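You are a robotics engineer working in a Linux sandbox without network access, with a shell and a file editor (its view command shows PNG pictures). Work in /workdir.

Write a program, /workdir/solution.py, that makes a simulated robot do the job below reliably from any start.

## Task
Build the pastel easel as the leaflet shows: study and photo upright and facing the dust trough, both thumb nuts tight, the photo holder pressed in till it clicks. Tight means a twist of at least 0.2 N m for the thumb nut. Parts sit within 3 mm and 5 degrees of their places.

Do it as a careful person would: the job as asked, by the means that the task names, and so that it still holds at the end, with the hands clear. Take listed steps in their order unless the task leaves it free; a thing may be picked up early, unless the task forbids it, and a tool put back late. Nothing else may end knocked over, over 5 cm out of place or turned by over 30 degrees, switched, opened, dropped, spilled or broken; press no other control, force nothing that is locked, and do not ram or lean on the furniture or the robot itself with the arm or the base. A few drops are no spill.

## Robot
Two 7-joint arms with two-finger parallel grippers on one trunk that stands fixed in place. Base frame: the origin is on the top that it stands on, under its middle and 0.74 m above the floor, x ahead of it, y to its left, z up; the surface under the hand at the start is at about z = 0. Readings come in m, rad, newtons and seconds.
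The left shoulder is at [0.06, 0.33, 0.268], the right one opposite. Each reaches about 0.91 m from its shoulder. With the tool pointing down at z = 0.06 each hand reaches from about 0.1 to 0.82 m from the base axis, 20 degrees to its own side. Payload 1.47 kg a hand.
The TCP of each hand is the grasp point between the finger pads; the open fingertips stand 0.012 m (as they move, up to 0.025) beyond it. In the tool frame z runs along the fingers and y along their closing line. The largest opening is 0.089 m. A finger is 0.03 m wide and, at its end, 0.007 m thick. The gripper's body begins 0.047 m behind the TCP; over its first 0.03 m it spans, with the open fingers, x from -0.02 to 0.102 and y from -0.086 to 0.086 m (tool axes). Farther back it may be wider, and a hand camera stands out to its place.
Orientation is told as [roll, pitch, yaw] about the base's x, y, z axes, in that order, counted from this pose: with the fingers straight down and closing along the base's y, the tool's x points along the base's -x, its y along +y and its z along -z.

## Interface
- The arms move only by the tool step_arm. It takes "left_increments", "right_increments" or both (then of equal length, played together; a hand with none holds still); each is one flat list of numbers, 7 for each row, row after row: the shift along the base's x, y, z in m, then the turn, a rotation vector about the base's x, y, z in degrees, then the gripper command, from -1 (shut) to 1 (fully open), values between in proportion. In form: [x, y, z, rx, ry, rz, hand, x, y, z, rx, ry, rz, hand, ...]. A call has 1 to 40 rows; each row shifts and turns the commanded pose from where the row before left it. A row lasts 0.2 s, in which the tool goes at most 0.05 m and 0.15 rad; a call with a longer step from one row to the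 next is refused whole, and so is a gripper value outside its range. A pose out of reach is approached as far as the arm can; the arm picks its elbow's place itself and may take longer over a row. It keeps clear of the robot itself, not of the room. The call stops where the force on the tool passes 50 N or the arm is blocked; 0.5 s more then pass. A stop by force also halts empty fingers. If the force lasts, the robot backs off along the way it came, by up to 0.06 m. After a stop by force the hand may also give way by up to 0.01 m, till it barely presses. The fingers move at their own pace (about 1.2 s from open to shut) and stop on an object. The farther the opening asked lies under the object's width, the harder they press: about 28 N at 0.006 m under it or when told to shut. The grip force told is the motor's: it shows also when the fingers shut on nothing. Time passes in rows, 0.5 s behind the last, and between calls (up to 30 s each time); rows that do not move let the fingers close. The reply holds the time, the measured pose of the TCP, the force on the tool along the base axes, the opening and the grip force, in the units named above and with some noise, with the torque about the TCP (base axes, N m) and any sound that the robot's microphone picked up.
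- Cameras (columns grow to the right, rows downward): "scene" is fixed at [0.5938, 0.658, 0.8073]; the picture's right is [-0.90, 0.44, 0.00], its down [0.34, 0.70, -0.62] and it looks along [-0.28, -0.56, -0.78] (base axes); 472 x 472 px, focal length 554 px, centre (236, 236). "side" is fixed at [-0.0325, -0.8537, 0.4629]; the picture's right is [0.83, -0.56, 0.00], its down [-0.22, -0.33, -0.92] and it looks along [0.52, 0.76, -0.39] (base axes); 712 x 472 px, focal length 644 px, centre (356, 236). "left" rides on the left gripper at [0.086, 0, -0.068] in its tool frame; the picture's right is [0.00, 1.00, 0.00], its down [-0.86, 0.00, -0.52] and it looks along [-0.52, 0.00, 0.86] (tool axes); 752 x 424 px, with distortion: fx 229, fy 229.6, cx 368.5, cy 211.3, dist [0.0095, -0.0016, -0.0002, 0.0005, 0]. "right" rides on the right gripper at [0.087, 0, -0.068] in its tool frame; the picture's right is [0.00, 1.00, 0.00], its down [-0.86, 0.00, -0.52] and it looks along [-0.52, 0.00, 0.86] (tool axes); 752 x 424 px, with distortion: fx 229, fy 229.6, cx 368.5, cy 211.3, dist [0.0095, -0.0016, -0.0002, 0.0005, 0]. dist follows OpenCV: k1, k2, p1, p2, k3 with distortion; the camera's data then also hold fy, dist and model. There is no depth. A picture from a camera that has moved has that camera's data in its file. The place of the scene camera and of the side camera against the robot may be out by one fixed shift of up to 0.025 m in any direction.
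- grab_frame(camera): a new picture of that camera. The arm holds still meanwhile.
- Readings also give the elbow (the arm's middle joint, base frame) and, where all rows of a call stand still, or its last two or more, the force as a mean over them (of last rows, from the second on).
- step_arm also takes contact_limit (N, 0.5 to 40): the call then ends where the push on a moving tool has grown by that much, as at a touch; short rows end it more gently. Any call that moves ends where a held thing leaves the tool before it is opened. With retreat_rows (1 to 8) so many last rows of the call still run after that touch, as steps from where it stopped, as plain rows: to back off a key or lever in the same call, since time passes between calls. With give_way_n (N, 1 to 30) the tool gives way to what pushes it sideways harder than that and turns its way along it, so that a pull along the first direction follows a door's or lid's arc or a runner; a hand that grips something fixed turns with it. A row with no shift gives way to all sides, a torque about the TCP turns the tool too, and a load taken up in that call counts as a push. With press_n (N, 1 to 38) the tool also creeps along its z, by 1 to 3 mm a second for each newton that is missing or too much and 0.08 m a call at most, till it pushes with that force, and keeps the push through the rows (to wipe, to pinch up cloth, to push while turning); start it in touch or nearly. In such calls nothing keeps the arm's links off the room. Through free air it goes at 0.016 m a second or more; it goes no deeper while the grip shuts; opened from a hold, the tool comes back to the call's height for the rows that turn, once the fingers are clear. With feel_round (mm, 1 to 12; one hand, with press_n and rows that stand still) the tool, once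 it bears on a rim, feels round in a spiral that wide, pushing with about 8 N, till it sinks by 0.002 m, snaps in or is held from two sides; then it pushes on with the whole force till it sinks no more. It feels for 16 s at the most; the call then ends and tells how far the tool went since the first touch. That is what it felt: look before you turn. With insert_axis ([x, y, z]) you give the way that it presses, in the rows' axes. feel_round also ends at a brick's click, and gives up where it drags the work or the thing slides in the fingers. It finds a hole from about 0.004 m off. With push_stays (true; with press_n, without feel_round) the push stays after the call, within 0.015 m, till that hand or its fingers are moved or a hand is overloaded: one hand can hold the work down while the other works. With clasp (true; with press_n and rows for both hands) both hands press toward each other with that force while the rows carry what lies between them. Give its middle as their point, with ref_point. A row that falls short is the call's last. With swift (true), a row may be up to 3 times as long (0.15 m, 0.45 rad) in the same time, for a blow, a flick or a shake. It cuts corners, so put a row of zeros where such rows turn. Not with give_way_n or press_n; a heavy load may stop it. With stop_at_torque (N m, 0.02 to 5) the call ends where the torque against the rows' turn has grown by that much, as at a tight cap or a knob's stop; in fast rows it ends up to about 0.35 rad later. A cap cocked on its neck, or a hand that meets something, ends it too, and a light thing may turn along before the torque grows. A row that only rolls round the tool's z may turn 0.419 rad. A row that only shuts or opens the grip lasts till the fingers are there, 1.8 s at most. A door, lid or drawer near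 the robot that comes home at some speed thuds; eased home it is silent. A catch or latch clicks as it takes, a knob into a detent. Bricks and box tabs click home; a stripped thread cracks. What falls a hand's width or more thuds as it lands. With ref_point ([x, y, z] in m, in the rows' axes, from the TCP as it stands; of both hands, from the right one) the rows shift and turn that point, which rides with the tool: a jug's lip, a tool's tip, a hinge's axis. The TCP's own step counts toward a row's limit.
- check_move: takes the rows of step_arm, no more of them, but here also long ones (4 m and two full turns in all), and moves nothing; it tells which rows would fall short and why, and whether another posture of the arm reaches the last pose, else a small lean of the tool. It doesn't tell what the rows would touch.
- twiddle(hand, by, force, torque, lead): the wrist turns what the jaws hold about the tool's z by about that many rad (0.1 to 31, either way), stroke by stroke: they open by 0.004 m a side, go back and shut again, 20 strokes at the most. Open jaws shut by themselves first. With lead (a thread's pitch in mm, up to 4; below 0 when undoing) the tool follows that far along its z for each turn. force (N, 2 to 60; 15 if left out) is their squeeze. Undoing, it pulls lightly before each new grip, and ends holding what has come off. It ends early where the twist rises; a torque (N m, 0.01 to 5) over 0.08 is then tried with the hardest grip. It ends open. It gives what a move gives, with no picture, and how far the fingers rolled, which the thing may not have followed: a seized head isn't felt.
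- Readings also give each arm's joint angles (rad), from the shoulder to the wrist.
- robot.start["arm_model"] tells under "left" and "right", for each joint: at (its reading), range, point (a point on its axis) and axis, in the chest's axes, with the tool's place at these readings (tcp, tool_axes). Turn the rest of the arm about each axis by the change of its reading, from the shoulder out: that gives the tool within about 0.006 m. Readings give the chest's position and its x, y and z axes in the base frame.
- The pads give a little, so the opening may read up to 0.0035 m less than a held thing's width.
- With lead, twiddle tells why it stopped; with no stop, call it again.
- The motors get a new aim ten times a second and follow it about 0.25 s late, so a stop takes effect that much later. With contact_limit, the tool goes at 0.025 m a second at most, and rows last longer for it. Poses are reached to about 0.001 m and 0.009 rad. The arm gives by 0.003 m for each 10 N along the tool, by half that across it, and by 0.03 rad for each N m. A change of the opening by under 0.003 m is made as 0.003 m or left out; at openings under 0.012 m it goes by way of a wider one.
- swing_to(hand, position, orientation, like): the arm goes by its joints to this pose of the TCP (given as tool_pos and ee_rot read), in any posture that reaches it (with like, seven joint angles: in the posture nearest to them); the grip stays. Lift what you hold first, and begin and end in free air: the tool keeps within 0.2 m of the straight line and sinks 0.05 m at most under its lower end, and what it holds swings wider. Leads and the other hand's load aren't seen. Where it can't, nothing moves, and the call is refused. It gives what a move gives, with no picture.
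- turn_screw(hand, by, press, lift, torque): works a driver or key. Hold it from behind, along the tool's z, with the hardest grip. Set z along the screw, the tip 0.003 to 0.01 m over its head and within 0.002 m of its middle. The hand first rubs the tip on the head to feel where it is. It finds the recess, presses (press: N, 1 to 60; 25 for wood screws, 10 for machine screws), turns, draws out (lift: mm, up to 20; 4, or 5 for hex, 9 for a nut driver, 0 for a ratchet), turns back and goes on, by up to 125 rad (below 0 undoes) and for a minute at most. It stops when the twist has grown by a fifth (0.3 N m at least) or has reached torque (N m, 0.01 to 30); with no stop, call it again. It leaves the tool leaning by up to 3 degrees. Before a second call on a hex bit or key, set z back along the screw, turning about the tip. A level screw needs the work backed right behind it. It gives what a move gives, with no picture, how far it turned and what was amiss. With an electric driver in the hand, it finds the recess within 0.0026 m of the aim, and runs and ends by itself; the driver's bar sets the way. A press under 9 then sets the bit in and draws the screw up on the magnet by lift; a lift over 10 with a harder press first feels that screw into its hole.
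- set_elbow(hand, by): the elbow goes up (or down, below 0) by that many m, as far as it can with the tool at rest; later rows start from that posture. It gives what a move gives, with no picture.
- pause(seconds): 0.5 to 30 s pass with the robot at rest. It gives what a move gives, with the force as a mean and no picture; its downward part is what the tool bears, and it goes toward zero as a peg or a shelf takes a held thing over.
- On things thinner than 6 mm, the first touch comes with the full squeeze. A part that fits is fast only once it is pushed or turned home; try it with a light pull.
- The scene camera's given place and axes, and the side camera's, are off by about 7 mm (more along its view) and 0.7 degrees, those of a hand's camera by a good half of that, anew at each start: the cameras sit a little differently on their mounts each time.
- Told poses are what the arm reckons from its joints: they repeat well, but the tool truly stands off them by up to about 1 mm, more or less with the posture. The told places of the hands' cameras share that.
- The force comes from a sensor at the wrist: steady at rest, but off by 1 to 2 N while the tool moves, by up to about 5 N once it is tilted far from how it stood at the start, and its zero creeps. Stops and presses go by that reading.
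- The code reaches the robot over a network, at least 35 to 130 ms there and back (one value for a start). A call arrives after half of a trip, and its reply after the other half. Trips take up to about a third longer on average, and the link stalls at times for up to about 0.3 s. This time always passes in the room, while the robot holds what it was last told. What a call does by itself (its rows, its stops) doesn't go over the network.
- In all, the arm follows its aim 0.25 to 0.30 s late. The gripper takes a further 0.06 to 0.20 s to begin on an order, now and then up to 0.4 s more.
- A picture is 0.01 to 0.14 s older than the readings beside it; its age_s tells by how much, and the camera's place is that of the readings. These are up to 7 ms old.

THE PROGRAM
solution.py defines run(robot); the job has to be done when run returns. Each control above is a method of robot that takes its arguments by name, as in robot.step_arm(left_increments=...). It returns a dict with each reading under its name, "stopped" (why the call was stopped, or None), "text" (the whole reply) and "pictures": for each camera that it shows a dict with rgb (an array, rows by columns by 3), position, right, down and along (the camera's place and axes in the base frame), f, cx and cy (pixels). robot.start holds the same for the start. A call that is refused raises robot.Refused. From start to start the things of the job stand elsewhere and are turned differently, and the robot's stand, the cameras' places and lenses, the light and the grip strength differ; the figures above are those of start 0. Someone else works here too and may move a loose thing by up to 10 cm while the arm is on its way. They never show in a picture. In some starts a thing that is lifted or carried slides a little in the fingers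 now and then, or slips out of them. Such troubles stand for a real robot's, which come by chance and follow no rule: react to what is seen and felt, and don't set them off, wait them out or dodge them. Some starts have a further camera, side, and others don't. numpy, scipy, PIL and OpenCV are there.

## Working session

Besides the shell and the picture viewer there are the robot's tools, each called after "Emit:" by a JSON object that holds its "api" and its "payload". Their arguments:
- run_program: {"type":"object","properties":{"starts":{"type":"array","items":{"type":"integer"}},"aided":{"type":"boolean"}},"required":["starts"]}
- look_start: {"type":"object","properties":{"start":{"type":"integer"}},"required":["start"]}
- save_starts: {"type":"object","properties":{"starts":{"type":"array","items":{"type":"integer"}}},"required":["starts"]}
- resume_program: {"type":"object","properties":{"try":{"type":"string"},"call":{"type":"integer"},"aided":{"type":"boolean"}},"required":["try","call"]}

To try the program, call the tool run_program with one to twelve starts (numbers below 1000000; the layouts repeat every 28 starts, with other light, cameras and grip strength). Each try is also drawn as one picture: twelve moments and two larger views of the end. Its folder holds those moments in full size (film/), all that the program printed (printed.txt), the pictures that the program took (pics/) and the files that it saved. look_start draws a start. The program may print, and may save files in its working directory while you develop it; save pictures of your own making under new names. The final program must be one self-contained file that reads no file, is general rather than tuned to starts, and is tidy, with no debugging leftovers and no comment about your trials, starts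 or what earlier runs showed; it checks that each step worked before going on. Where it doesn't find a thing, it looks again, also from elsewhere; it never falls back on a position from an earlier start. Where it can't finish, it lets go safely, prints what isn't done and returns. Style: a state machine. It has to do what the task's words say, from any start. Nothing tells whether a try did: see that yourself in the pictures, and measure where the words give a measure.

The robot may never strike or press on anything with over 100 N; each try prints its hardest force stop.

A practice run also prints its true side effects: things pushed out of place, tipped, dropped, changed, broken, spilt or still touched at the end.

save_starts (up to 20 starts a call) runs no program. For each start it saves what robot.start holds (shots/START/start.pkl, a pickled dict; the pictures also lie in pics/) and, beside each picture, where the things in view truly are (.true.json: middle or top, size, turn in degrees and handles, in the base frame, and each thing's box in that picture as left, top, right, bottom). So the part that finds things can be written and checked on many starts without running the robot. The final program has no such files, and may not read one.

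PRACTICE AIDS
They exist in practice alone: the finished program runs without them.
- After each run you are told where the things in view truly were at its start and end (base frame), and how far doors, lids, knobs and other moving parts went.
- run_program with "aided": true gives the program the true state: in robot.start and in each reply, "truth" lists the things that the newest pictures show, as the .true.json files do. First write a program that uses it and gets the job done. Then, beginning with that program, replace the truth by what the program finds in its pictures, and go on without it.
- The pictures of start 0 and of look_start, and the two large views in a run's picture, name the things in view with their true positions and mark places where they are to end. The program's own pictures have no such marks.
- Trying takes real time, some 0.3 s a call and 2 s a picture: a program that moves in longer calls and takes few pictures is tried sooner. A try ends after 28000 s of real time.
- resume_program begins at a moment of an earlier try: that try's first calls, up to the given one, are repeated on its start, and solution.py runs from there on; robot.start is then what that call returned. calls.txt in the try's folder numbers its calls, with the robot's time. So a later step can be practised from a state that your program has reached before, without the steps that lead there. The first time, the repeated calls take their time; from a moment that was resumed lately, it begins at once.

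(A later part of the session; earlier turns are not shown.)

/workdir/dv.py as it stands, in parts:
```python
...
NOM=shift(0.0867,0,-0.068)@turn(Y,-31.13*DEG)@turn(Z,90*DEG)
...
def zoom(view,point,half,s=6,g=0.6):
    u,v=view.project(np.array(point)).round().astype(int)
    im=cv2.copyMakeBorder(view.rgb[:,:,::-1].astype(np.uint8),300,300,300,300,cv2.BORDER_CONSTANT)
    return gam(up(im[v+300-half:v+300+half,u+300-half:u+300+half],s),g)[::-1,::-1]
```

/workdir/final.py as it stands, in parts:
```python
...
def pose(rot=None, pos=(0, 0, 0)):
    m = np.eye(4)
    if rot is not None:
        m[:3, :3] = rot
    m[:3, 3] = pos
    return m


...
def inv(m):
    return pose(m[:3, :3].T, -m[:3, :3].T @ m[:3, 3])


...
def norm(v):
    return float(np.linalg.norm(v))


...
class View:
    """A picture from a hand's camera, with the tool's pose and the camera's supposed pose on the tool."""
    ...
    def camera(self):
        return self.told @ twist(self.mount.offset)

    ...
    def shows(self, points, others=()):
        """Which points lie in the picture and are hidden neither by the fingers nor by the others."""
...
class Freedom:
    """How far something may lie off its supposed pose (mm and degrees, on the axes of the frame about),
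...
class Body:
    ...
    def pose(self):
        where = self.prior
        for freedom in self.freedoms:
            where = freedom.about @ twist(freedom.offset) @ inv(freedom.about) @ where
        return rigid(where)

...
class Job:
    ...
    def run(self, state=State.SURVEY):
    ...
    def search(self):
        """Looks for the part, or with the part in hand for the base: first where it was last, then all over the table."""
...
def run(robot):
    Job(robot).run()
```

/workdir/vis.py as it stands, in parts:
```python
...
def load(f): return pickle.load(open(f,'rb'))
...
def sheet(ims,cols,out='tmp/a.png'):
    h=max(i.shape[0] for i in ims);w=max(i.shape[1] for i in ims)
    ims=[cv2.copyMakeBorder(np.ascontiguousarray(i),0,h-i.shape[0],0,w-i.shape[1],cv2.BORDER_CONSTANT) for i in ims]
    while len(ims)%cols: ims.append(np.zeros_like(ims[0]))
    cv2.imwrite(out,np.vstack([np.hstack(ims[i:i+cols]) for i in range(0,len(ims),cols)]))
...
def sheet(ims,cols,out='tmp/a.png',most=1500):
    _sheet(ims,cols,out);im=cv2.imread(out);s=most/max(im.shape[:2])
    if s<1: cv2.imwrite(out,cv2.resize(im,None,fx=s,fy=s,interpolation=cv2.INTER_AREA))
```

View /workdir/tmp/s147a.png

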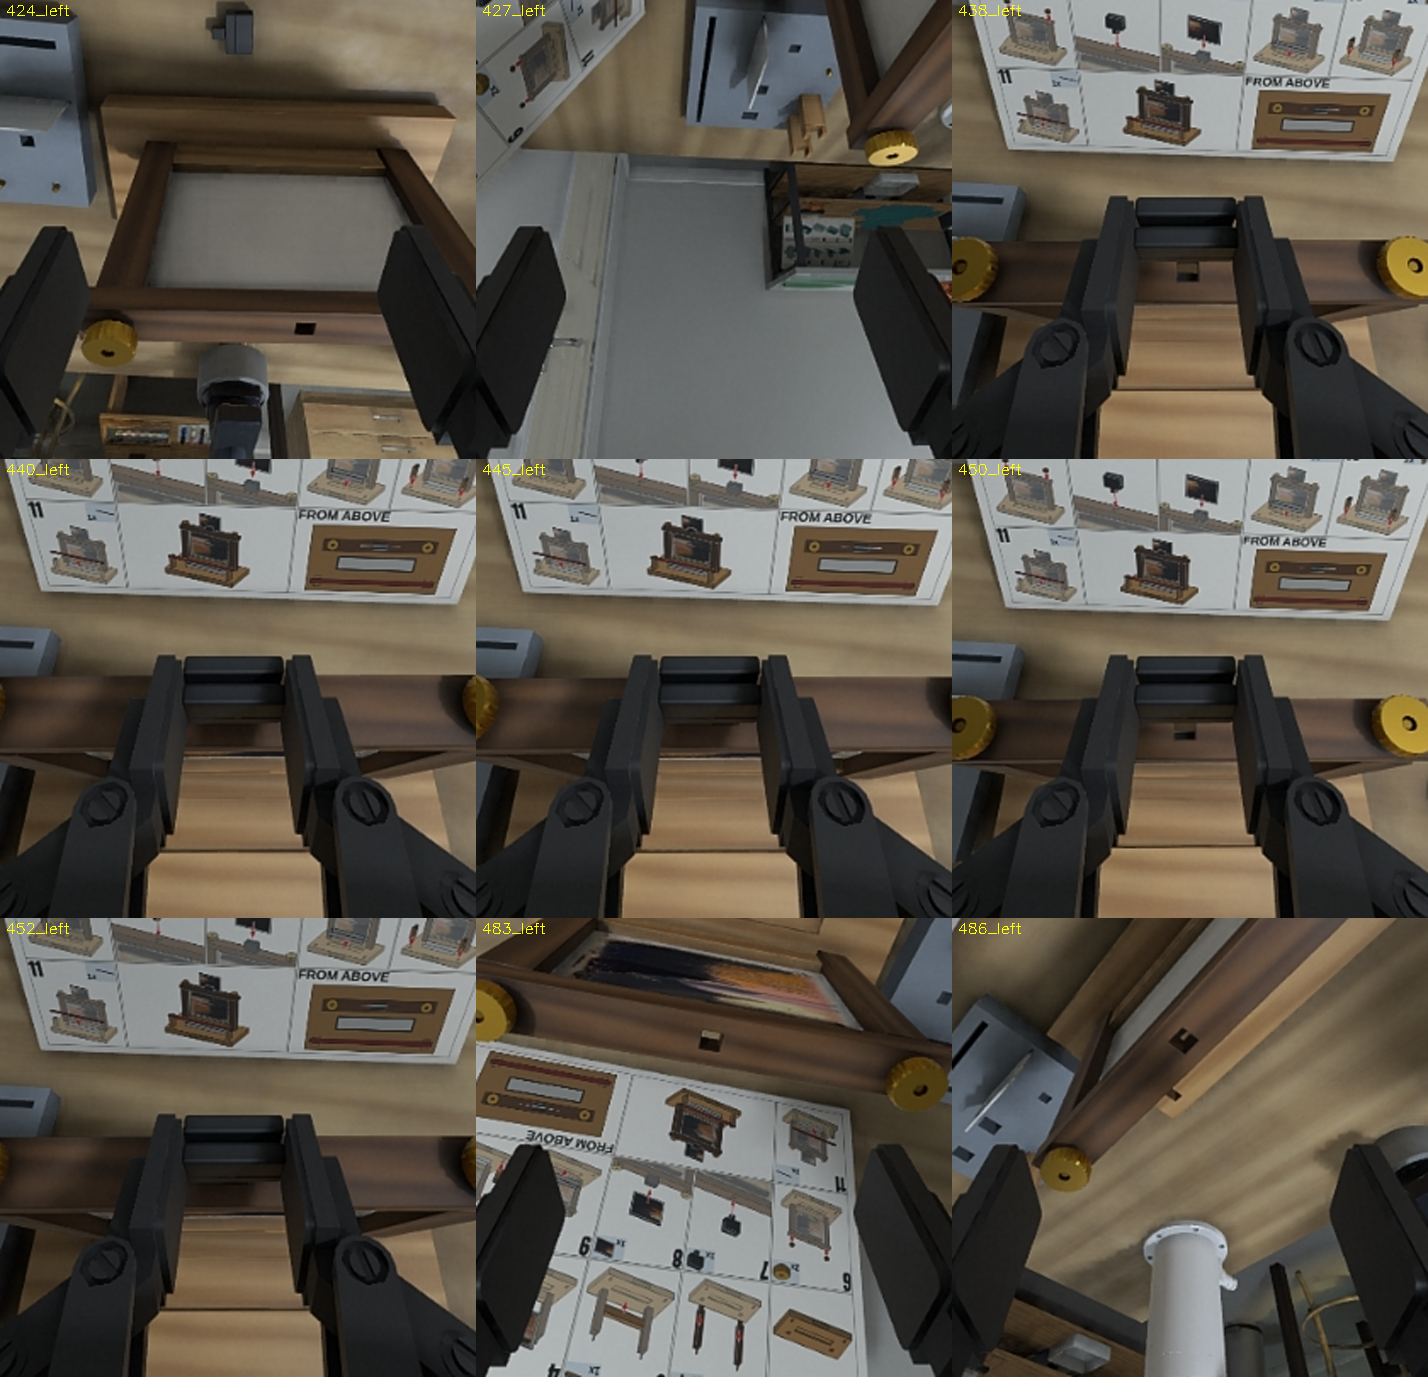

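```bash
cd /workdir && cat src/g_steps.py
```

```text
# ---------------------------------------------------------------- the leaflet's steps

State = enum.Enum('State', 'SURVEY PLAN APPROACH SEARCH GRASP SET_DOWN AIM PUT_BACK SQUARE GAUGE INSERT SETTLE '
                           'RELEASE TIGHTEN PRESS CHECK RECOVER FINISH END')


@dataclasses.dataclass
class Grip:
    """A way to hold a part: the tool's pose in the part's frame, the openings to hold and to come and go with,
    how far the hand backs along its fingers to leave, and how the part slants as it is set in."""
    tool: np.ndarray
    width: float
    opening: float
    cost: float = 0.0
    back: float = 0.0
    slant: np.ndarray = dataclasses.field(default_factory=lambda: np.eye(4))

    @property
    def slanting(self):
        return self.slant[2, 2] < 1


def pinch(tip, width, yaws, room=7, cost=0.0, leans=(0,)):
    """Grips from above with the fingertips at tip, or higher by what a lean takes; in mm and degrees."""
    return [Grip(at(*tip, yaw) @ at(0, 0, FINGER_HALF * abs(math.sin(lean * DEG))) @ turn(Y, lean * DEG) @ DOWN
                 @ shift(z=-fingertip(width * MM)), width * MM, (width + 2 * room) * MM, cost + abs(lean) / 15)
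            for yaw in yaws for lean in leans]


def table_grips(shape, where):
    """Grips across a part that lies flat on the table at where, just to set it down elsewhere; the more
    they lean, the more the fingertips' lower corner comes under its middle. Shallow ones fit into narrow gaps."""
    grips, size, leans = [], (shape.hi - shape.lo) / MM, (0, -6, 6, -20, 20, -40, 40)
    middle = apply(where, shape.middle) / MM
    for (axis, width), side, lean, off in itertools.product(zip(where[:3, :3].T, size), (-90, 90), leans, (0, -7, 7, -14, 14)):
        if abs(axis[2]) < 0.5 and width < 75:
            yaw = math.atan2(axis[1], axis[0]) + side * DEG
            x = off * max(1, size.max() / 60) + FINGER_HALF * np.sign(lean) * (1 - abs(lean) / 45 - math.cos(lean * DEG))
            for depth, room, cost in [(20, 5, 0)] + [(8, 2, 2)] * (lean == 0):
                tip = middle[0] + x * math.cos(yaw), middle[1] + x * math.sin(yaw), max(2.5, 2 * middle[2] - depth)
                grips += pinch(tip, width, [yaw / DEG], room, cost + (off / 11) ** 2 + (width > 50), [lean])
    return [dataclasses.replace(grip, tool=inv(where) @ grip.tool) for grip in grips]


def righting_grips(width, thickness, height, sides, yaws=(180,), cost=0.0):
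    """Grips that lean half-way, to take a part that lies on its side and to set it in upright."""
    grips = []
    for side, lean, yaw in itertools.product(sides, (45, 60), yaws):
        out = max(0, FINGER_HALF * math.cos(lean * DEG) + 2 - thickness / 2)
        tip = at(0, 0, 0, side) @ at(0, out, height + (lean - 45) / 4, 90) @ turn(Y, lean * DEG)
        tool = tip @ at(0, 0, 0, yaw) @ DOWN @ shift(z=-fingertip(width * MM))
        grips.append(Grip(tool, width * MM, (width + 14) * MM, cost + (lean - 45) / 30, back=0.02))
    return grips


def trough_grips():
    """Grips on the trough's front wall; it is set down slanting, so that the hand leans away from the frame."""
    grips = []
    for side, x, lean in itertools.product((0, 180), (0, -25, 25), (11, 15)):
        for grip in pinch((x, -14.5, 9), 3, (0, 180), room=5, cost=abs(x) / 10 + (lean - 11) / 8):
            slant = at(0, -14, 0) @ turn(X, lean * DEG) @ at(0, 16, 0)
            grips.append(dataclasses.replace(grip, tool=at(0, 0, 0, side) @ grip.tool, back=0.19,
                                             slant=at(0, 0, 0, side) @ slant @ at(0, 0, 0, side)))
    return grips


def bridge(where, kind, point):
    """The upright frame midway between a point (mm) of two like parts, facing as the base does."""
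    a, b = (apply(where[f'{kind} {k}'], np.array(point) * MM) for k in (1, 2))
    along = (b - a) * np.sign((b - a) @ where['base'][:3, 0])
    return shift(*(a + b) / 2) @ turn(Z, math.atan2(along[1], along[0]))


def either_way(seat):
    return [seat, seat @ at(0, 0, 0, 180)]


def post_seats(where):
    return [where['base'] @ at(s * POST_X, FRAME_Y, POST_FOOT, 90 + 90 * s) for s in (-1, 1)]


def ledge_seats(where):
    return either_way(bridge(where, 'post', (9.5, 0, 169)) @ at(0, 0, BASE_TOP - POST_TOP))


def study_seats(where):
    return [bridge(where, 'post', (9.5, 0, 169)) @ at(0, 0, BASE_TOP + 28 - POST_TOP)]


def rail_seats(where):
    return either_way(bridge(where, 'post', (0, 0, 196)) @ at(0, 0, POST_TOP - STUD_TOP))


def nut_seats(where):
    return [level(where['rail'] @ at(s * POST_X, 0, RAIL_TOP - POST_TOP)) @ at(0, 0, NUT_TRAVEL, yaw)
            for s in (-1, 1) for yaw in range(0, 360, 45)]


def holder_seats(where):
    return either_way(level(where['rail']) @ at(0, 0, 3))


def photo_seats(where):
    slot = level(where['holder'] @ at(0, 0, 18))
    return [max(either_way(slot), key=lambda seat: seat[:3, 0] @ where['base'][:3, 0])]


def trough_seats(where):
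    return either_way(where['base'] @ at(0, TROUGH_Y, 25))


def fork_seats(where):
    return [seat for s in (-1, 1) for seat in either_way(where['base'] @ at(s * FORK_X, FORK_Y, 14))]


def stick_seats(where):
    return either_way(bridge(where, 'fork', (0, 0, 67)))


@dataclasses.dataclass
class Step:
    """One part to put in: its seats, its grips, how deep it goes in (mm), what follows once it is let go,
    what to do if it slides in the fingers, with how many newtons it is set in, and whether it is always
    gauged by touch, since pictures hardly show a small slide of it."""
    part: str
    seats: object
    grips: list
    depth: float
    then: State = State.CHECK
    if_slid: State = State.GAUGE
    force: float = 2
    gauged: bool = False

    @property
    def push_fit(self):
        return self.then is State.PRESS


POSTS, NUTS, FORKS = ('post 1', 'post 2'), ('nut 1', 'nut 2'), ('fork 1', 'fork 2')
LEANS = (0, -15, 15)
POST_GRIPS = (pinch((0, 0, 131), 28, (0, 180), leans=LEANS) + pinch((0, 0, 131), 26, (90, 270), 5, 1, LEANS)
              + righting_grips(26, 28, 105, (0, 180), cost=3) + righting_grips(28, 26, 105, (90, 270), cost=3))
FORK_GRIPS = (pinch((0, 0, 34), 16, (90, 270), 6, leans=LEANS) + pinch((0, 0, 34), 26, (0, 180), 6, leans=LEANS)
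              + righting_grips(16, 26, 48, (0, 180), cost=3) + righting_grips(26, 16, 48, (90, 270), cost=3))
STEPS = [
    *(Step(post, post_seats, POST_GRIPS, 20) for post in POSTS),
    Step('ledge', ledge_seats, pinch((24.5, 0, 7), 22, (0,), 6) + pinch((-24.5, 0, 7), 22, (180,), 6), 149, if_slid=State.PUT_BACK),
    Step('study', study_seats, pinch((-28, 0, 76), 5, (0,)) + pinch((28, 0, 76), 5, (180,)), 121, if_slid=State.SQUARE),
    Step('rail', rail_seats, pinch((-22, 0, 2.5), 28, (0,), 6) + pinch((22, 0, 2.5), 28, (180,), 6), 27, if_slid=State.PUT_BACK),
    *(Step(nut, nut_seats, pinch((0, 0, 3.5), 26, range(0, 360, 45), 5, leans=LEANS), 6, State.TIGHTEN) for nut in NUTS),
    Step('holder', holder_seats, righting_grips(32, 16, 22, (0, 180), (0, 180)) + pinch((0, 0, 14), 32, (90, 270), cost=1),
         11, State.PRESS, force=14, gauged=True),
    Step('photo', photo_seats, pinch((0, 0, 28), 2, (0, 180)), 15, if_slid=State.SQUARE),
    Step('trough', trough_seats, trough_grips(), 5, if_slid=State.PUT_BACK, gauged=True),
    *(Step(fork, fork_seats, FORK_GRIPS, 16, force=6) for fork in FORKS),
    Step('stick', stick_seats, pinch((0, 0, -8), 12, (0, 180)) + pinch((0, 0, -3.5), 12, (0, 180), cost=2), 11,
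         if_slid=State.PUT_BACK),
]
```

```bash
cd /workdir && cat src/e_arm.py | sed -n 95,243p; sed -n 480,640p runs/033_start147/calls.txt | awk '{printf "%s:%s:%s ",$1,$2,substr($4,1,2)}'
```

```text
        """Ways round the shoulder from start to goal: the wrist turns the short way or the long way,
        and evenly or while the hand bows out from the trunk."""
        a, b = self.polar(start), self.polar(goal)
        short = wrap(b[3] - b[0] - a[3] + a[0])
        for bow, wrist in itertools.product((0, 0.12), (short, short - math.copysign(2 * math.pi, short))):
            b[3] = a[3] + b[0] - a[0] + wrist
            d = np.abs(b - a)
            count = 1 + int(max(math.hypot(d[0] * max(a[1], b[1]), d[1]) / 0.03, (d[3] + norm(d[4:])) / 0.14))
            arc = [hand_pose((self.shoulder[0] + r * math.cos(bearing), self.shoulder[1] + r * math.sin(bearing), z),
                             yaw, (lx, ly, 0)) for bearing, r, z, yaw, lx, ly in np.linspace(a, b, count + 1)]
            out = np.arange(0, bow, 0.03)
            yield [shift(x) @ start for x in out] + [shift(bow) @ p for p in arc] + [shift(x) @ goal for x in out[::-1]]


class Arm:
    """One arm with its hand and camera."""

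    def __init__(self, rig, side):
        self.rig, self.side = rig, side
        self.sign = 1 if side == 'left' else -1
        start = rig.reading
        chest = pose(np.array(start['chest axes']).T, start['chest position'])
        self.chain = Chain(rig.robot.start['arm_model'][side], chest)
        picture = start['pictures'][side]
        axes = Rotation.from_matrix(np.array([picture['right'], picture['down'], picture['along']]).T).as_matrix()
        self.eye = inv(self.pose) @ pose(axes, picture['position'])
        self.mount = Freedom((5, 5, 5, 0.6, 0.6, 0.6))
        self.grip = 1.0
        self.load = None
        self.aim = self.pose

    def read(self, name):
        return np.array(self.rig.reading[f'{self.side}_{name}'], float)

    @property
    def pose(self):
        return pose(Rotation.from_euler('xyz', self.read('ee_rot')).as_matrix(), self.read('tool_pos')) @ DOWN

    @property
    def gap(self):
        return float(self.read('finger_gap'))

    @property
    def joints(self):
        return self.read('joint angles')

    @property
    def force(self):
        return self.read('ft_force')

    def rows(self, way, pace, still):
        """The rows of step_arm that lead along a way of poses, at pace m a row at most."""
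        rows, here = [], self.aim
        for goal in way:
            distance, angle = apart(goal, here)
            count = max(1, math.ceil(max(distance / pace, angle / 0.145) - 1e-6))
            step = np.concatenate([goal[:3, 3] - here[:3, 3], rotvec(goal @ inv(here)) / DEG]) / count
            rows += [[*map(float, step), self.grip]] * count
            here = goal
        return rows + [[0.0] * 6 + [self.grip]] * still

    def move(self, *way, pace=0.045, still=1, **options):
        """Goes along a way; returns why it was stopped, or None. The rows count from the commanded pose,
        which the readings scatter about, so it is kept as the aim."""
        rows, start, stopped = self.rows(way, pace, still), self.aim, None
        for k in range(0, len(rows), 40):
            flat = [x for row in rows[k:k + 40] for x in row]
            stopped = stopped or self.rig.call('step_arm', **{f'{self.side}_increments': flat}, **options)['stopped']
        self.aim = (start, *way)[-1]
        if stopped:
            line = unit(self.aim[:3, 3] - start[:3, 3])
            self.aim = pose(self.aim[:3, :3], start[:3, 3] + line * ((self.pose[:3, 3] - start[:3, 3]) @ line))
            self.aim = self.aim if self.near(self.aim, 2 * MM) else self.pose
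        elif self.near(self.aim, 2 * MM):
            self.aim = between(self.aim, self.pose, 0.15)
        if self.load and self.grip == -1 and not self.holds():
            raise Setback(f'the {self.load.name} has left the fingers')
        return stopped

    def go(self, *way, **options):
        """A move that has to get through; an arm that lags gets time, and then one correction."""
        stopped = self.move(*way, **options)
        if not stopped and not self.near(way[-1], 3 * MM):
            self.move(still=4)
            self.aim = self.pose
            stopped = self.move(way[-1], **options)
        if stopped or not self.near(way[-1], 4 * MM):
            self.aim = self.pose
            raise Setback(stopped or 'the arm fell short')

    def try_to(self, goal, **options):
        """Goes as far toward a pose as the arm gets."""
        self.move(goal, still=2, **options)
        if not self.near(goal, 3 * MM):
            self.aim = self.pose

    def near(self, goal, tolerance):
        distance, angle = apart(goal, self.pose)
        return distance < tolerance and angle < 10 * tolerance

    def holds(self):
        return bool(self.load) and self.gap > self.load.width - max(1.2 * MM, 0.2 * self.load.width)

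    def raise_elbow(self):
        """Long turns of the wrist let the elbow sink sideways; this sets it up again."""
        if abs(self.joints[FOREARM]) > 0.3:
            self.rig.call('set_elbow', hand=self.side, by=0.3)
            self.aim = self.pose

    def swing(self, goal):
        """Goes by the joints to a pose, in the easy posture."""
        angles = Rotation.from_matrix((goal @ DOWN)[:3, :3]).as_euler('xyz')
        self.rig.call('swing_to', hand=self.side, position=goal[:3, 3].tolist(), orientation=angles.tolist(), like=EASY_POSTURE)
        self.aim = self.pose

    def can_follow(self, way):
        """Asks the robot whether it can go along a way."""
        picks = np.unique(np.linspace(0, len(way) - 1, min(len(way), 40)).round().astype(int))
        rows, here = [], self.aim
        for goal in (way[k] for k in picks):
            rows += [*map(float, goal[:3, 3] - here[:3, 3]), *map(float, rotvec(goal @ inv(here)) / DEG), self.grip]
            here = goal
        return 'fall short' not in self.rig.robot.check_move(**{f'{self.side}_increments': rows})['text']

    def set_gap(self, gap):
        self.grip = float(np.clip(2 * gap / FULL_GAP - 1, -1, 1))
        self.move()

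    def look(self):
        picture = self.rig.robot.grab_frame(camera=self.side)['pictures'][self.side]
        return View(picture, self.pose, self.gap, self.eye, self.mount)


class Rig:
    """The robot, with its latest reading."""

    def __init__(self, robot):
        self.robot, self.reading = robot, robot.start
        self.clicked = False
        self.left, self.right = Arm(self, 'left'), Arm(self, 'right')
        self.arms = self.left, self.right

    def call(self, name, **arguments):
        self.reading = getattr(self.robot, name)(**arguments)
        self.clicked |= bool(re.search(r'heard.*(snap|click)', self.reading['text']))
        return self.reading

    def other(self, arm):
        return self.right if arm is self.left else self.left
480:1072.0:gr 481:1072.1:ch 482:1074.9:st 483:1074.9:gr 484:1075.0:ch 485:1078.8:st 486:1078.8:gr 487:1078.9:ch 488:1081.7:st 489:1081.7:gr 490:1081.8:ch 491:1084.6:st 492:1084.7:gr 493:1084.7:ch 494:1087.7:st 495:1087.8:gr 496:1087.8:ch 497:1090.6:st 498:1090.7:gr 499:1090.7:ch 500:1093.5:st 501:1093.6:gr 502:1105.0:st 503:1107.2:st 504:1108.4:se 505:1108.5:ch 506:1116.3:st 507:1116.3:gr 508:1116.4:ch 509:1120.8:st 510:1121.0:gr 511:1121.0:ch 512:1125.4:st 513:1125.5:gr 514:1128.7:st 515:1129.5:st 516:1129.6:ch 517:1138.0:st 518:1138.1:ch 519:1145.7:st 520:1145.7:gr 521:1145.8:ch 522:1148.6:st 523:1148.7:gr 524:1148.8:ch 525:1151.5:st 526:1151.6:gr 527:1151.7:ch 528:1155.5:st 529:1155.5:gr 530:1155.6:ch 531:1158.4:st 532:1158.4:gr 533:1158.5:ch 534:1161.3:st 535:1161.3:gr 536:1161.4:ch 537:1164.4:st 538:1164.5:gr 539:1164.5:ch 540:1167.3:st 541:1167.4:gr 542:1167.5:ch 543:1170.3:st 544:1170.3:gr 545:1170.4:ch 546:1174.0:st 547:1175.8:se 548:1175.9:ch 549:1183.5:st 550:1183.5:gr 551:1183.6:ch 552:1186.4:st 553:1186.5:gr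 554:1186.5:ch 555:1189.3:st 556:1189.4:gr 557:1189.4:ch 558:1193.2:st 559:1193.3:gr 560:1193.3:ch 561:1196.1:st 562:1196.2:gr 563:1196.2:ch 564:1199.0:st 565:1199.1:gr 566:1199.2:ch 567:1202.2:st 568:1202.2:gr 569:1202.3:ch 570:1205.1:st 571:1205.1:gr 572:1205.2:ch 573:1208.0:st 574:1208.0:gr 575:1218.8:st 576:1221.0:st 577:1222.4:se 578:1222.4:ch 579:1229.2:st 580:1229.4:gr 581:1229.5:ch 582:1233.9:st 583:1233.9:gr 584:1234.0:ch 585:1238.4:st 586:1238.4:gr 587:1241.3:st 588:1242.3:st 589:1242.4:ch 590:1250.8:st 591:1250.8:ch 592:1258.4:st 593:1258.5:gr 594:1258.5:ch 595:1261.3:st 596:1261.4:gr 597:1261.5:ch 598:1264.2:st 599:1264.3:gr 600:1264.4:ch 601:1268.2:st 602:1268.2:gr 603:1268.3:ch 604:1271.1:st 605:1271.2:gr 606:1271.2:ch 607:1274.0:st 608:1274.1:gr 609:1274.1:ch 610:1277.1:st 611:1277.2:gr 612:1277.2:ch 613:1280.0:st 614:1280.1:gr 615:1280.1:ch 616:1283.0:st 617:1283.0:gr 618:1283.1:ch 619:1286.7:st 620:1288.3:se 621:1288.4:ch 622:1296.0:st 623:1296.0:gr 624:1296.1:ch 625:1298.9:st 626:1299.0:gr 627:1299.0:ch 628:1301.8:st 629:1301.9:gr 630:1302.0:ch 631:1305.8:st 632:1305.8:gr 633:1305.9:ch 634:1308.7:st 635:1308.7:gr 636:1308.8:ch 637:1311.6:st 638:1311.6:gr 639:1311.9:ch 640:1314.9:st 
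```

```bash
cd /workdir && cat src/c_fit.py | sed -n 1,243p
```

```text
# ---------------------------------------------------------------- seeing: fitting shapes to pictures

def grain(rgb):
    """For each pixel: how clearly an edge runs through it, as a vector at twice the angle of its normal."""
    light = rgb.mean(-1, keepdims=True)
    layers = np.concatenate([light, rgb - light], -1)
    gx, gy = (cv2.Sobel(layers, cv2.CV_32F, *order) / 8 / (light + 15) for order in ((1, 0), (0, 1)))
    xx, xy, yy = (np.einsum('ijk,ijk->ij', a, b) for a, b in ((gx, gx), (gx, gy), (gy, gy)))
    return cv2.GaussianBlur(np.stack([xx - yy, 2 * xy], -1) / (xx + yy + 0.025 ** 2)[..., None], (0, 0), 1.0)


class View:
    """A picture from a hand's camera, with the tool's pose and the camera's supposed pose on the tool."""

    def __init__(self, picture, tool, gap, eye, mount):
        self.rgb = np.asarray(picture['rgb'], np.float32)
        self.soft = cv2.GaussianBlur(self.rgb, (0, 0), 0.6)
        self.focal = np.array([picture['f'], picture.get('fy', picture['f'])], float)
        self.centre = np.array([picture['cx'], picture['cy']], float)
        self.dist = np.array(picture.get('dist', np.zeros(5)), float)
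        self.tool, self.gap, self.told, self.mount = tool, gap, tool @ eye, mount

    @property
    def camera(self):
        return self.told @ twist(self.mount.offset)

    def grain(self):
        return grain(self.soft)

    def pixels(self, q):
        """Pixels of points given in the camera's frame."""
        xy = np.clip(q[..., :2] / np.maximum(q[..., 2:], 1e-3), -2.2, 2.2)
        x, y = xy[..., 0], xy[..., 1]
        k1, k2, p1, p2, k3 = self.dist
        r2 = x * x + y * y
        s = 1 + r2 * (k1 + r2 * (k2 + r2 * k3))
        bent = np.stack([x * s + 2 * p1 * x * y + p2 * (r2 + 2 * x * x),
                         y * s + p1 * (r2 + 2 * y * y) + 2 * p2 * x * y], -1)
        return bent * self.focal + self.centre

    def project(self, points):
        return self.pixels(apply(inv(self.camera), points))

    def shows(self, points, others=()):
        """Which points lie in the picture and are hidden neither by the fingers nor by the others."""
        camera = self.camera
        q = apply(inv(camera), points)
        uv = self.pixels(q)
        height, width = self.rgb.shape[:2]
        ok = (q[:, 2] > 0.02) & (uv > 4).all(1) & (uv[:, 0] < width - 5) & (uv[:, 1] < height - 5)
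        screens = [(o.shape, o.world(self), 0.5 * MM) for o in others] + [(finger_shape(round(self.gap / MM)), self.tool, 0.0)]
        for shape, where, grow in screens:
            if ok.any():
                back = inv(where)
                ok[ok] = ~shape.hides(apply(back, points[ok]), apply(back, camera[:3, 3]), grow)
        return ok

    def sample(self, uv, image=None):
        uv = np.asarray(uv, np.float32)
        flat = uv.reshape(-1, uv.shape[-2], 2)
        image = self.soft if image is None else image
        out = cv2.remap(image, flat, None, cv2.INTER_LINEAR, borderMode=cv2.BORDER_REPLICATE)
        return out.reshape(uv.shape[:-1] + image.shape[2:])


class Freedom:
    """How far something may lie off its supposed pose (mm and degrees, on the axes of the frame about),
    and how far it was found to."""

    def __init__(self, spread, about=np.eye(4)):
        self.spread = np.array(spread, float) * ([MM] * 3 + [DEG] * 3)
        self.about = about
        self.offset = np.zeros(6)


class Body:
    """A shape at a supposed pose: in the base frame or, for a thing in the hand, in the tool's frame.
    Bodies that share a freedom move as one; a body with none stays where it is."""

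    def __init__(self, shape, where, *freedoms, held=False):
        self.shape, self.prior, self.freedoms, self.held = shape, where, freedoms, held
        self.tally = np.zeros((1, 2))

    @property
    def support(self):
        """The share of its visible edges that the last fit found."""
        return self.tally[:, 0].sum() / max(self.tally[:, 1].sum(), 1)

    @property
    def seen(self):
        """Whether the last fit found it."""
        return self.support > CLEAR_SUPPORT.get(self.shape, 0.5) and self.tally[:, 1].sum() > 8

    @property
    def evidence(self):
        """For each view of the last fit: how much speaks for the body or, below zero, against it."""
        return self.tally[:, 0] - LEAST_SUPPORT * self.tally[:, 1]

    @property
    def pose(self):
        where = self.prior
        for freedom in self.freedoms:
            where = freedom.about @ twist(freedom.offset) @ inv(freedom.about) @ where
        return rigid(where)

    def world(self, view):
        return view.tool @ self.pose if self.held else self.pose


def gone(*bodies):
    """Whether the last view of their last fit shows that some bodies are not there."""
    found, visible = sum(body.tally[-1] for body in bodies)
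    return found < 0.7 * CLEAR_SUPPORT.get(bodies[0].shape, 0.5) * (visible - 8)


def loose(shape, where, spread, *shared):
    """A body that may shift and turn about its middle, on axes that are set upright."""
    return Body(shape, where, Freedom(spread, level(where @ shift(*shape.middle))), *shared)


def visible_edges(body, view, others):
    """The body's edge samples that the view shows well: points (own frame), normals in the picture,
    and which way the picture must darken along the normal (0 where it may go either way)."""
    where, camera = body.world(view), view.camera
    eye = apply(inv(where), camera[:3, 3])
    rows = body.shape.outline(eye)
    rows = rows[~body.shape.hides(rows[:, 0], eye, -0.02 * MM)]
    rows = rows[view.shows(apply(where, rows[:, 0]), [o for o in others if o is not body])]
    to_camera = inv(camera) @ where
    points = rows[:, 0]
    uv = view.pixels(apply(to_camera, points))
    ways = view.pixels(apply(to_camera, points[:, None] + rows[:, 1:] * [[MM], [1], [1], [MM]])) - uv[:, None]
    normal = unit(ways[:, 0, ::-1] * [1, -1])
    across = (ways[:, 1:] * normal[:, None]).sum(-1)
    keep = np.linalg.norm(ways[:, 0], axis=1) > 0.12
    for face, other in ((2, 3), (3, 2)):
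        seen = ((eye - points) * rows[:, other]).sum(1) < 0
        keep &= ~(seen & (np.abs(across[:, face - 2]) < 1.6) & (np.abs(across[:, face - 2]) > 0.4))
    return points[keep], normal[keep], np.sign(across[keep, 2])


def edge_profiles(view, uv, normal, dark, reach):
    """How strongly the colour changes across each sample, in half pixels along its normal: as it is, and
    against the brightness there."""
    steps = np.arange(-2 * reach - 2, 2 * reach + 3) * 0.5
    tangent = normal[:, ::-1] * [1, -1]
    colours = sum(view.sample(uv[:, None] + side * tangent[:, None] + steps[:, None] * normal[:, None])
                  for side in (-0.8, 0, 0.8)) / 3
    change = colours[:, 2:] - colours[:, :-2]
    light = change.mean(-1)
    strength = np.sqrt(light ** 2 + 3 * change.var(-1))
    strength = np.where(light * dark[:, None] > 0, 0.3 * strength, strength)
    return strength, strength / (colours[:, 1:-1].mean(-1) + 15)


def find_edges(view, uv, normal, dark, reach):
    """For each sample: how far along its normal the picture's edge lies (pixels), and how clear it is."""
    strength, contrast = edge_profiles(view, uv, normal, dark, reach)
    left, mid, right = strength[:, :-2], strength[:, 1:-1], strength[:, 2:]
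    steps = np.arange(-2 * reach, 2 * reach + 1) * 0.5
    clear = contrast[:, 1:-1] ** 2 / (contrast[:, 1:-1] ** 2 + 0.035 ** 2) * ((mid >= left) & (mid > right))
    best = (clear * contrast[:, 1:-1] ** 0.25 * np.exp(-0.5 * (steps / (0.7 * reach)) ** 2)).argmax(1)
    at = np.arange(len(uv)), best
    fine = 0.5 * (left[at] - right[at]) / np.minimum(left[at] - 2 * mid[at] + right[at], -1e-6)
    return steps[best] + 0.5 * np.clip(fine, -0.5, 0.5), clear[at]


def fit(bodies, views, others=(), reaches=(5, 4, 3, 2, 2, 2), calibrate=False):
    """Moves the bodies (and, to calibrate, the cameras' mounts) till their edges lie on those of the
    pictures. Each body is left with a tally, view by view, of its edges that were found and that were visible."""
    free = list({id(f): f for b in bodies for f in b.freedoms}.values())
    if calibrate:
        free += list({id(v.mount): v.mount for v in views}.values())
    column = {id(f): 6 * i for i, f in enumerate(free)}
    slack = np.zeros((len(views), 3))
    spread = np.concatenate([f.spread for f in free] + [np.full(slack.size, ARM_ERROR if len(views) > 1 else 1e-6)])
    scene = list(bodies) + list(others)
    for step, reach in enumerate(reaches):
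        if step % 3 == 0:
            samples = [(b, k, visible_edges(b, v, scene)) for b in bodies for k, v in enumerate(views)]
        normal_matrix = np.diag(spread ** -2.0)
        gradient = -np.concatenate([f.offset for f in free] + [slack.ravel()]) / spread ** 2
        for body in bodies:
            body.tally = np.zeros((len(views), 2))
        for body, k, (points, normal, dark) in samples:
            view = views[k]
            if len(points) < 3:
                continue
            camera = view.camera
            world = apply(body.world(view), points)
            q = apply(inv(camera), world + (0 if body.held else slack[k]))
            miss, clear = find_edges(view, view.pixels(q), normal, dark, reach)
            body.tally[k] = (clear * np.exp(-0.5 * (miss / 0.9) ** 2)).sum(), len(points)
            n = normal * view.focal
            by_camera = np.column_stack([n, -(n * q[:, :2]).sum(1) / q[:, 2]]) / q[:, 2:]
            by_world = by_camera @ camera[:3, :3].T
            rows = np.zeros((len(points), len(spread)))
            for freedom in body.freedoms:
                about = view.tool @ freedom.about if body.held else freedom.about
                by_own = by_world @ about[:3, :3]
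                arm = apply(inv(about), world) - freedom.offset[:3]
                rows[:, column[id(freedom)]:][:, :6] = np.hstack([by_own, np.cross(arm, by_own)])
            if calibrate:
                rows[:, column[id(view.mount)]:][:, :6] = -np.hstack([by_camera, np.cross(q, by_camera)])
            if not body.held:
                rows[:, 6 * len(free) + 3 * k:][:, :3] = by_world
            weight = clear / (1 + (miss / (0.25 * reach)) ** 2) / EDGE_ERROR ** 2
            normal_matrix += rows.T @ (rows * weight[:, None])
            gradient += rows.T @ (weight * miss)
        change = np.linalg.solve(normal_matrix, gradient)
        for f in free:
            f.offset = f.offset + change[column[id(f)]:][:6]
        slack += change[6 * len(free):].reshape(-1, 3)


def doubled(normal):
    return np.stack([normal[..., 0] ** 2 - normal[..., 1] ** 2, 2 * normal[..., 0] * normal[..., 1]], -1)


def scan(body, view, poses, others=()):
    """How well the picture's edges suit a body at each of many poses near its own; the edges that run
    along the picture's rows count as much as those along its columns."""
    points, normal, _ = visible_edges(body, view, others)
    if len(points) < 3:
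        return np.zeros(len(poses))
    across = np.abs(normal[:, 1]) > 0.7
    weight = 0.5 / np.maximum(np.where(across, across.sum(), (~across).sum()), 4)
    to_camera = inv(view.camera) @ (view.tool @ poses if body.held else poses)
    uv = view.pixels(points @ to_camera[:, :3, :3].transpose(0, 2, 1) + to_camera[:, None, :3, 3])
    grain = np.concatenate([view.sample(part, view.grain) for part in np.array_split(uv, 1 + len(uv) // 20000)])
    return (grain * doubled(normal)).sum(-1) @ weight


def slides(about, across, down, turns):
    """All the ways to shift (mm) and turn (degrees) in the x-z plane of a frame: as numbers and as poses."""
    amounts = np.stack(np.meshgrid(across, down, turns), -1).reshape(-1, 3)
    moves = np.tile(np.eye(4), (len(amounts), 1, 1))
    moves[:, :3, :3] = Rotation.from_rotvec(amounts[:, 2:] * Y * DEG).as_matrix()
    moves[:, (0, 2), 3] = amounts[:, :2] * MM
    return amounts, about @ moves @ inv(about)
```

```bash
cd /workdir && cat > rp.py <<'E'
"""views from a final.py run's pics"""
import json,glob,re
from dv import *
def pics(run):
    out=[]
    for f in glob.glob(f'/workdir/runs/{run}/pics/*.json'):
        m=re.search(r'(\d+)_(left|right)\.json',f)
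        if m: out.append((int(m[1]),m[2],f))
    return sorted(out)
def views(run,lo,hi,mounts,gap=0.0888):
    vs=[]
    for n,side,f in pics(run):
        if lo<=n<=hi:
            p=json.load(open(f));p['rgb']=cv2.imread(f[:-5]+'.png')[:,:,::-1].copy()
            told=pose(Rotation.from_matrix(np.array([p['right'],p['down'],p['along']]).T).as_matrix(),p['position'])
            v=View(p,told@inv(NOM),gap,NOM,mounts[side]);v.n=n;v.side=side;vs.append(v)
    return vs
def mounts(): return {s:Freedom((5,5,5,.6,.6,.6)) for s in('left','right')}
E
python - <<'E'
from rp import *
for run,pt,lo,hi in(('033_start147',(0.462,-0.008,0.016),483,700),('033_start164',(0.619,0.368,0.008),430,700)):
    m=mounts();vs=views(run,lo,hi,m)
    ims=[]
    for v in vs:
        if v.shows(np.array([pt]))[0]:
            im=np.ascontiguousarray(zoom(v,pt,35,3));cv2.putText(im,f'{v.n} {norm(v.camera[:3,3]-pt):.2f}',(3,12),0,0.45,(0,255,255),1);ims.append(im)
    print(run,[v.n for v in vs],len(ims))
    sheet(ims[:28],7,f'tmp/z{run[-3:]}.png')
E
```

```text
033_start147 [483, 486, 489, 494, 497, 500, 503, 506, 509, 512, 515, 518, 525, 528, 531, 534, 537, 540, 543, 546, 549, 555, 558, 562, 569, 572, 575, 578, 581, 584, 587, 590, 593, 599, 603, 606, 609, 612, 615, 618, 621, 624, 630, 633, 636, 644, 647, 650, 653, 656, 659, 662, 665, 668, 674, 677, 680, 683, 686, 689, 692, 696, 699] 51
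033_start164 [441, 444, 447, 452, 455, 458, 462, 465, 468, 471, 474, 477, 484, 487, 490, 493, 496, 499, 502, 505, 509, 557, 560, 563, 566, 569, 572, 575, 578, 581, 586, 589, 592, 595, 598, 602, 605, 608, 611, 658, 661, 664, 667, 670, 673, 676, 679, 682, 687, 690, 693, 696, 699] 30
```

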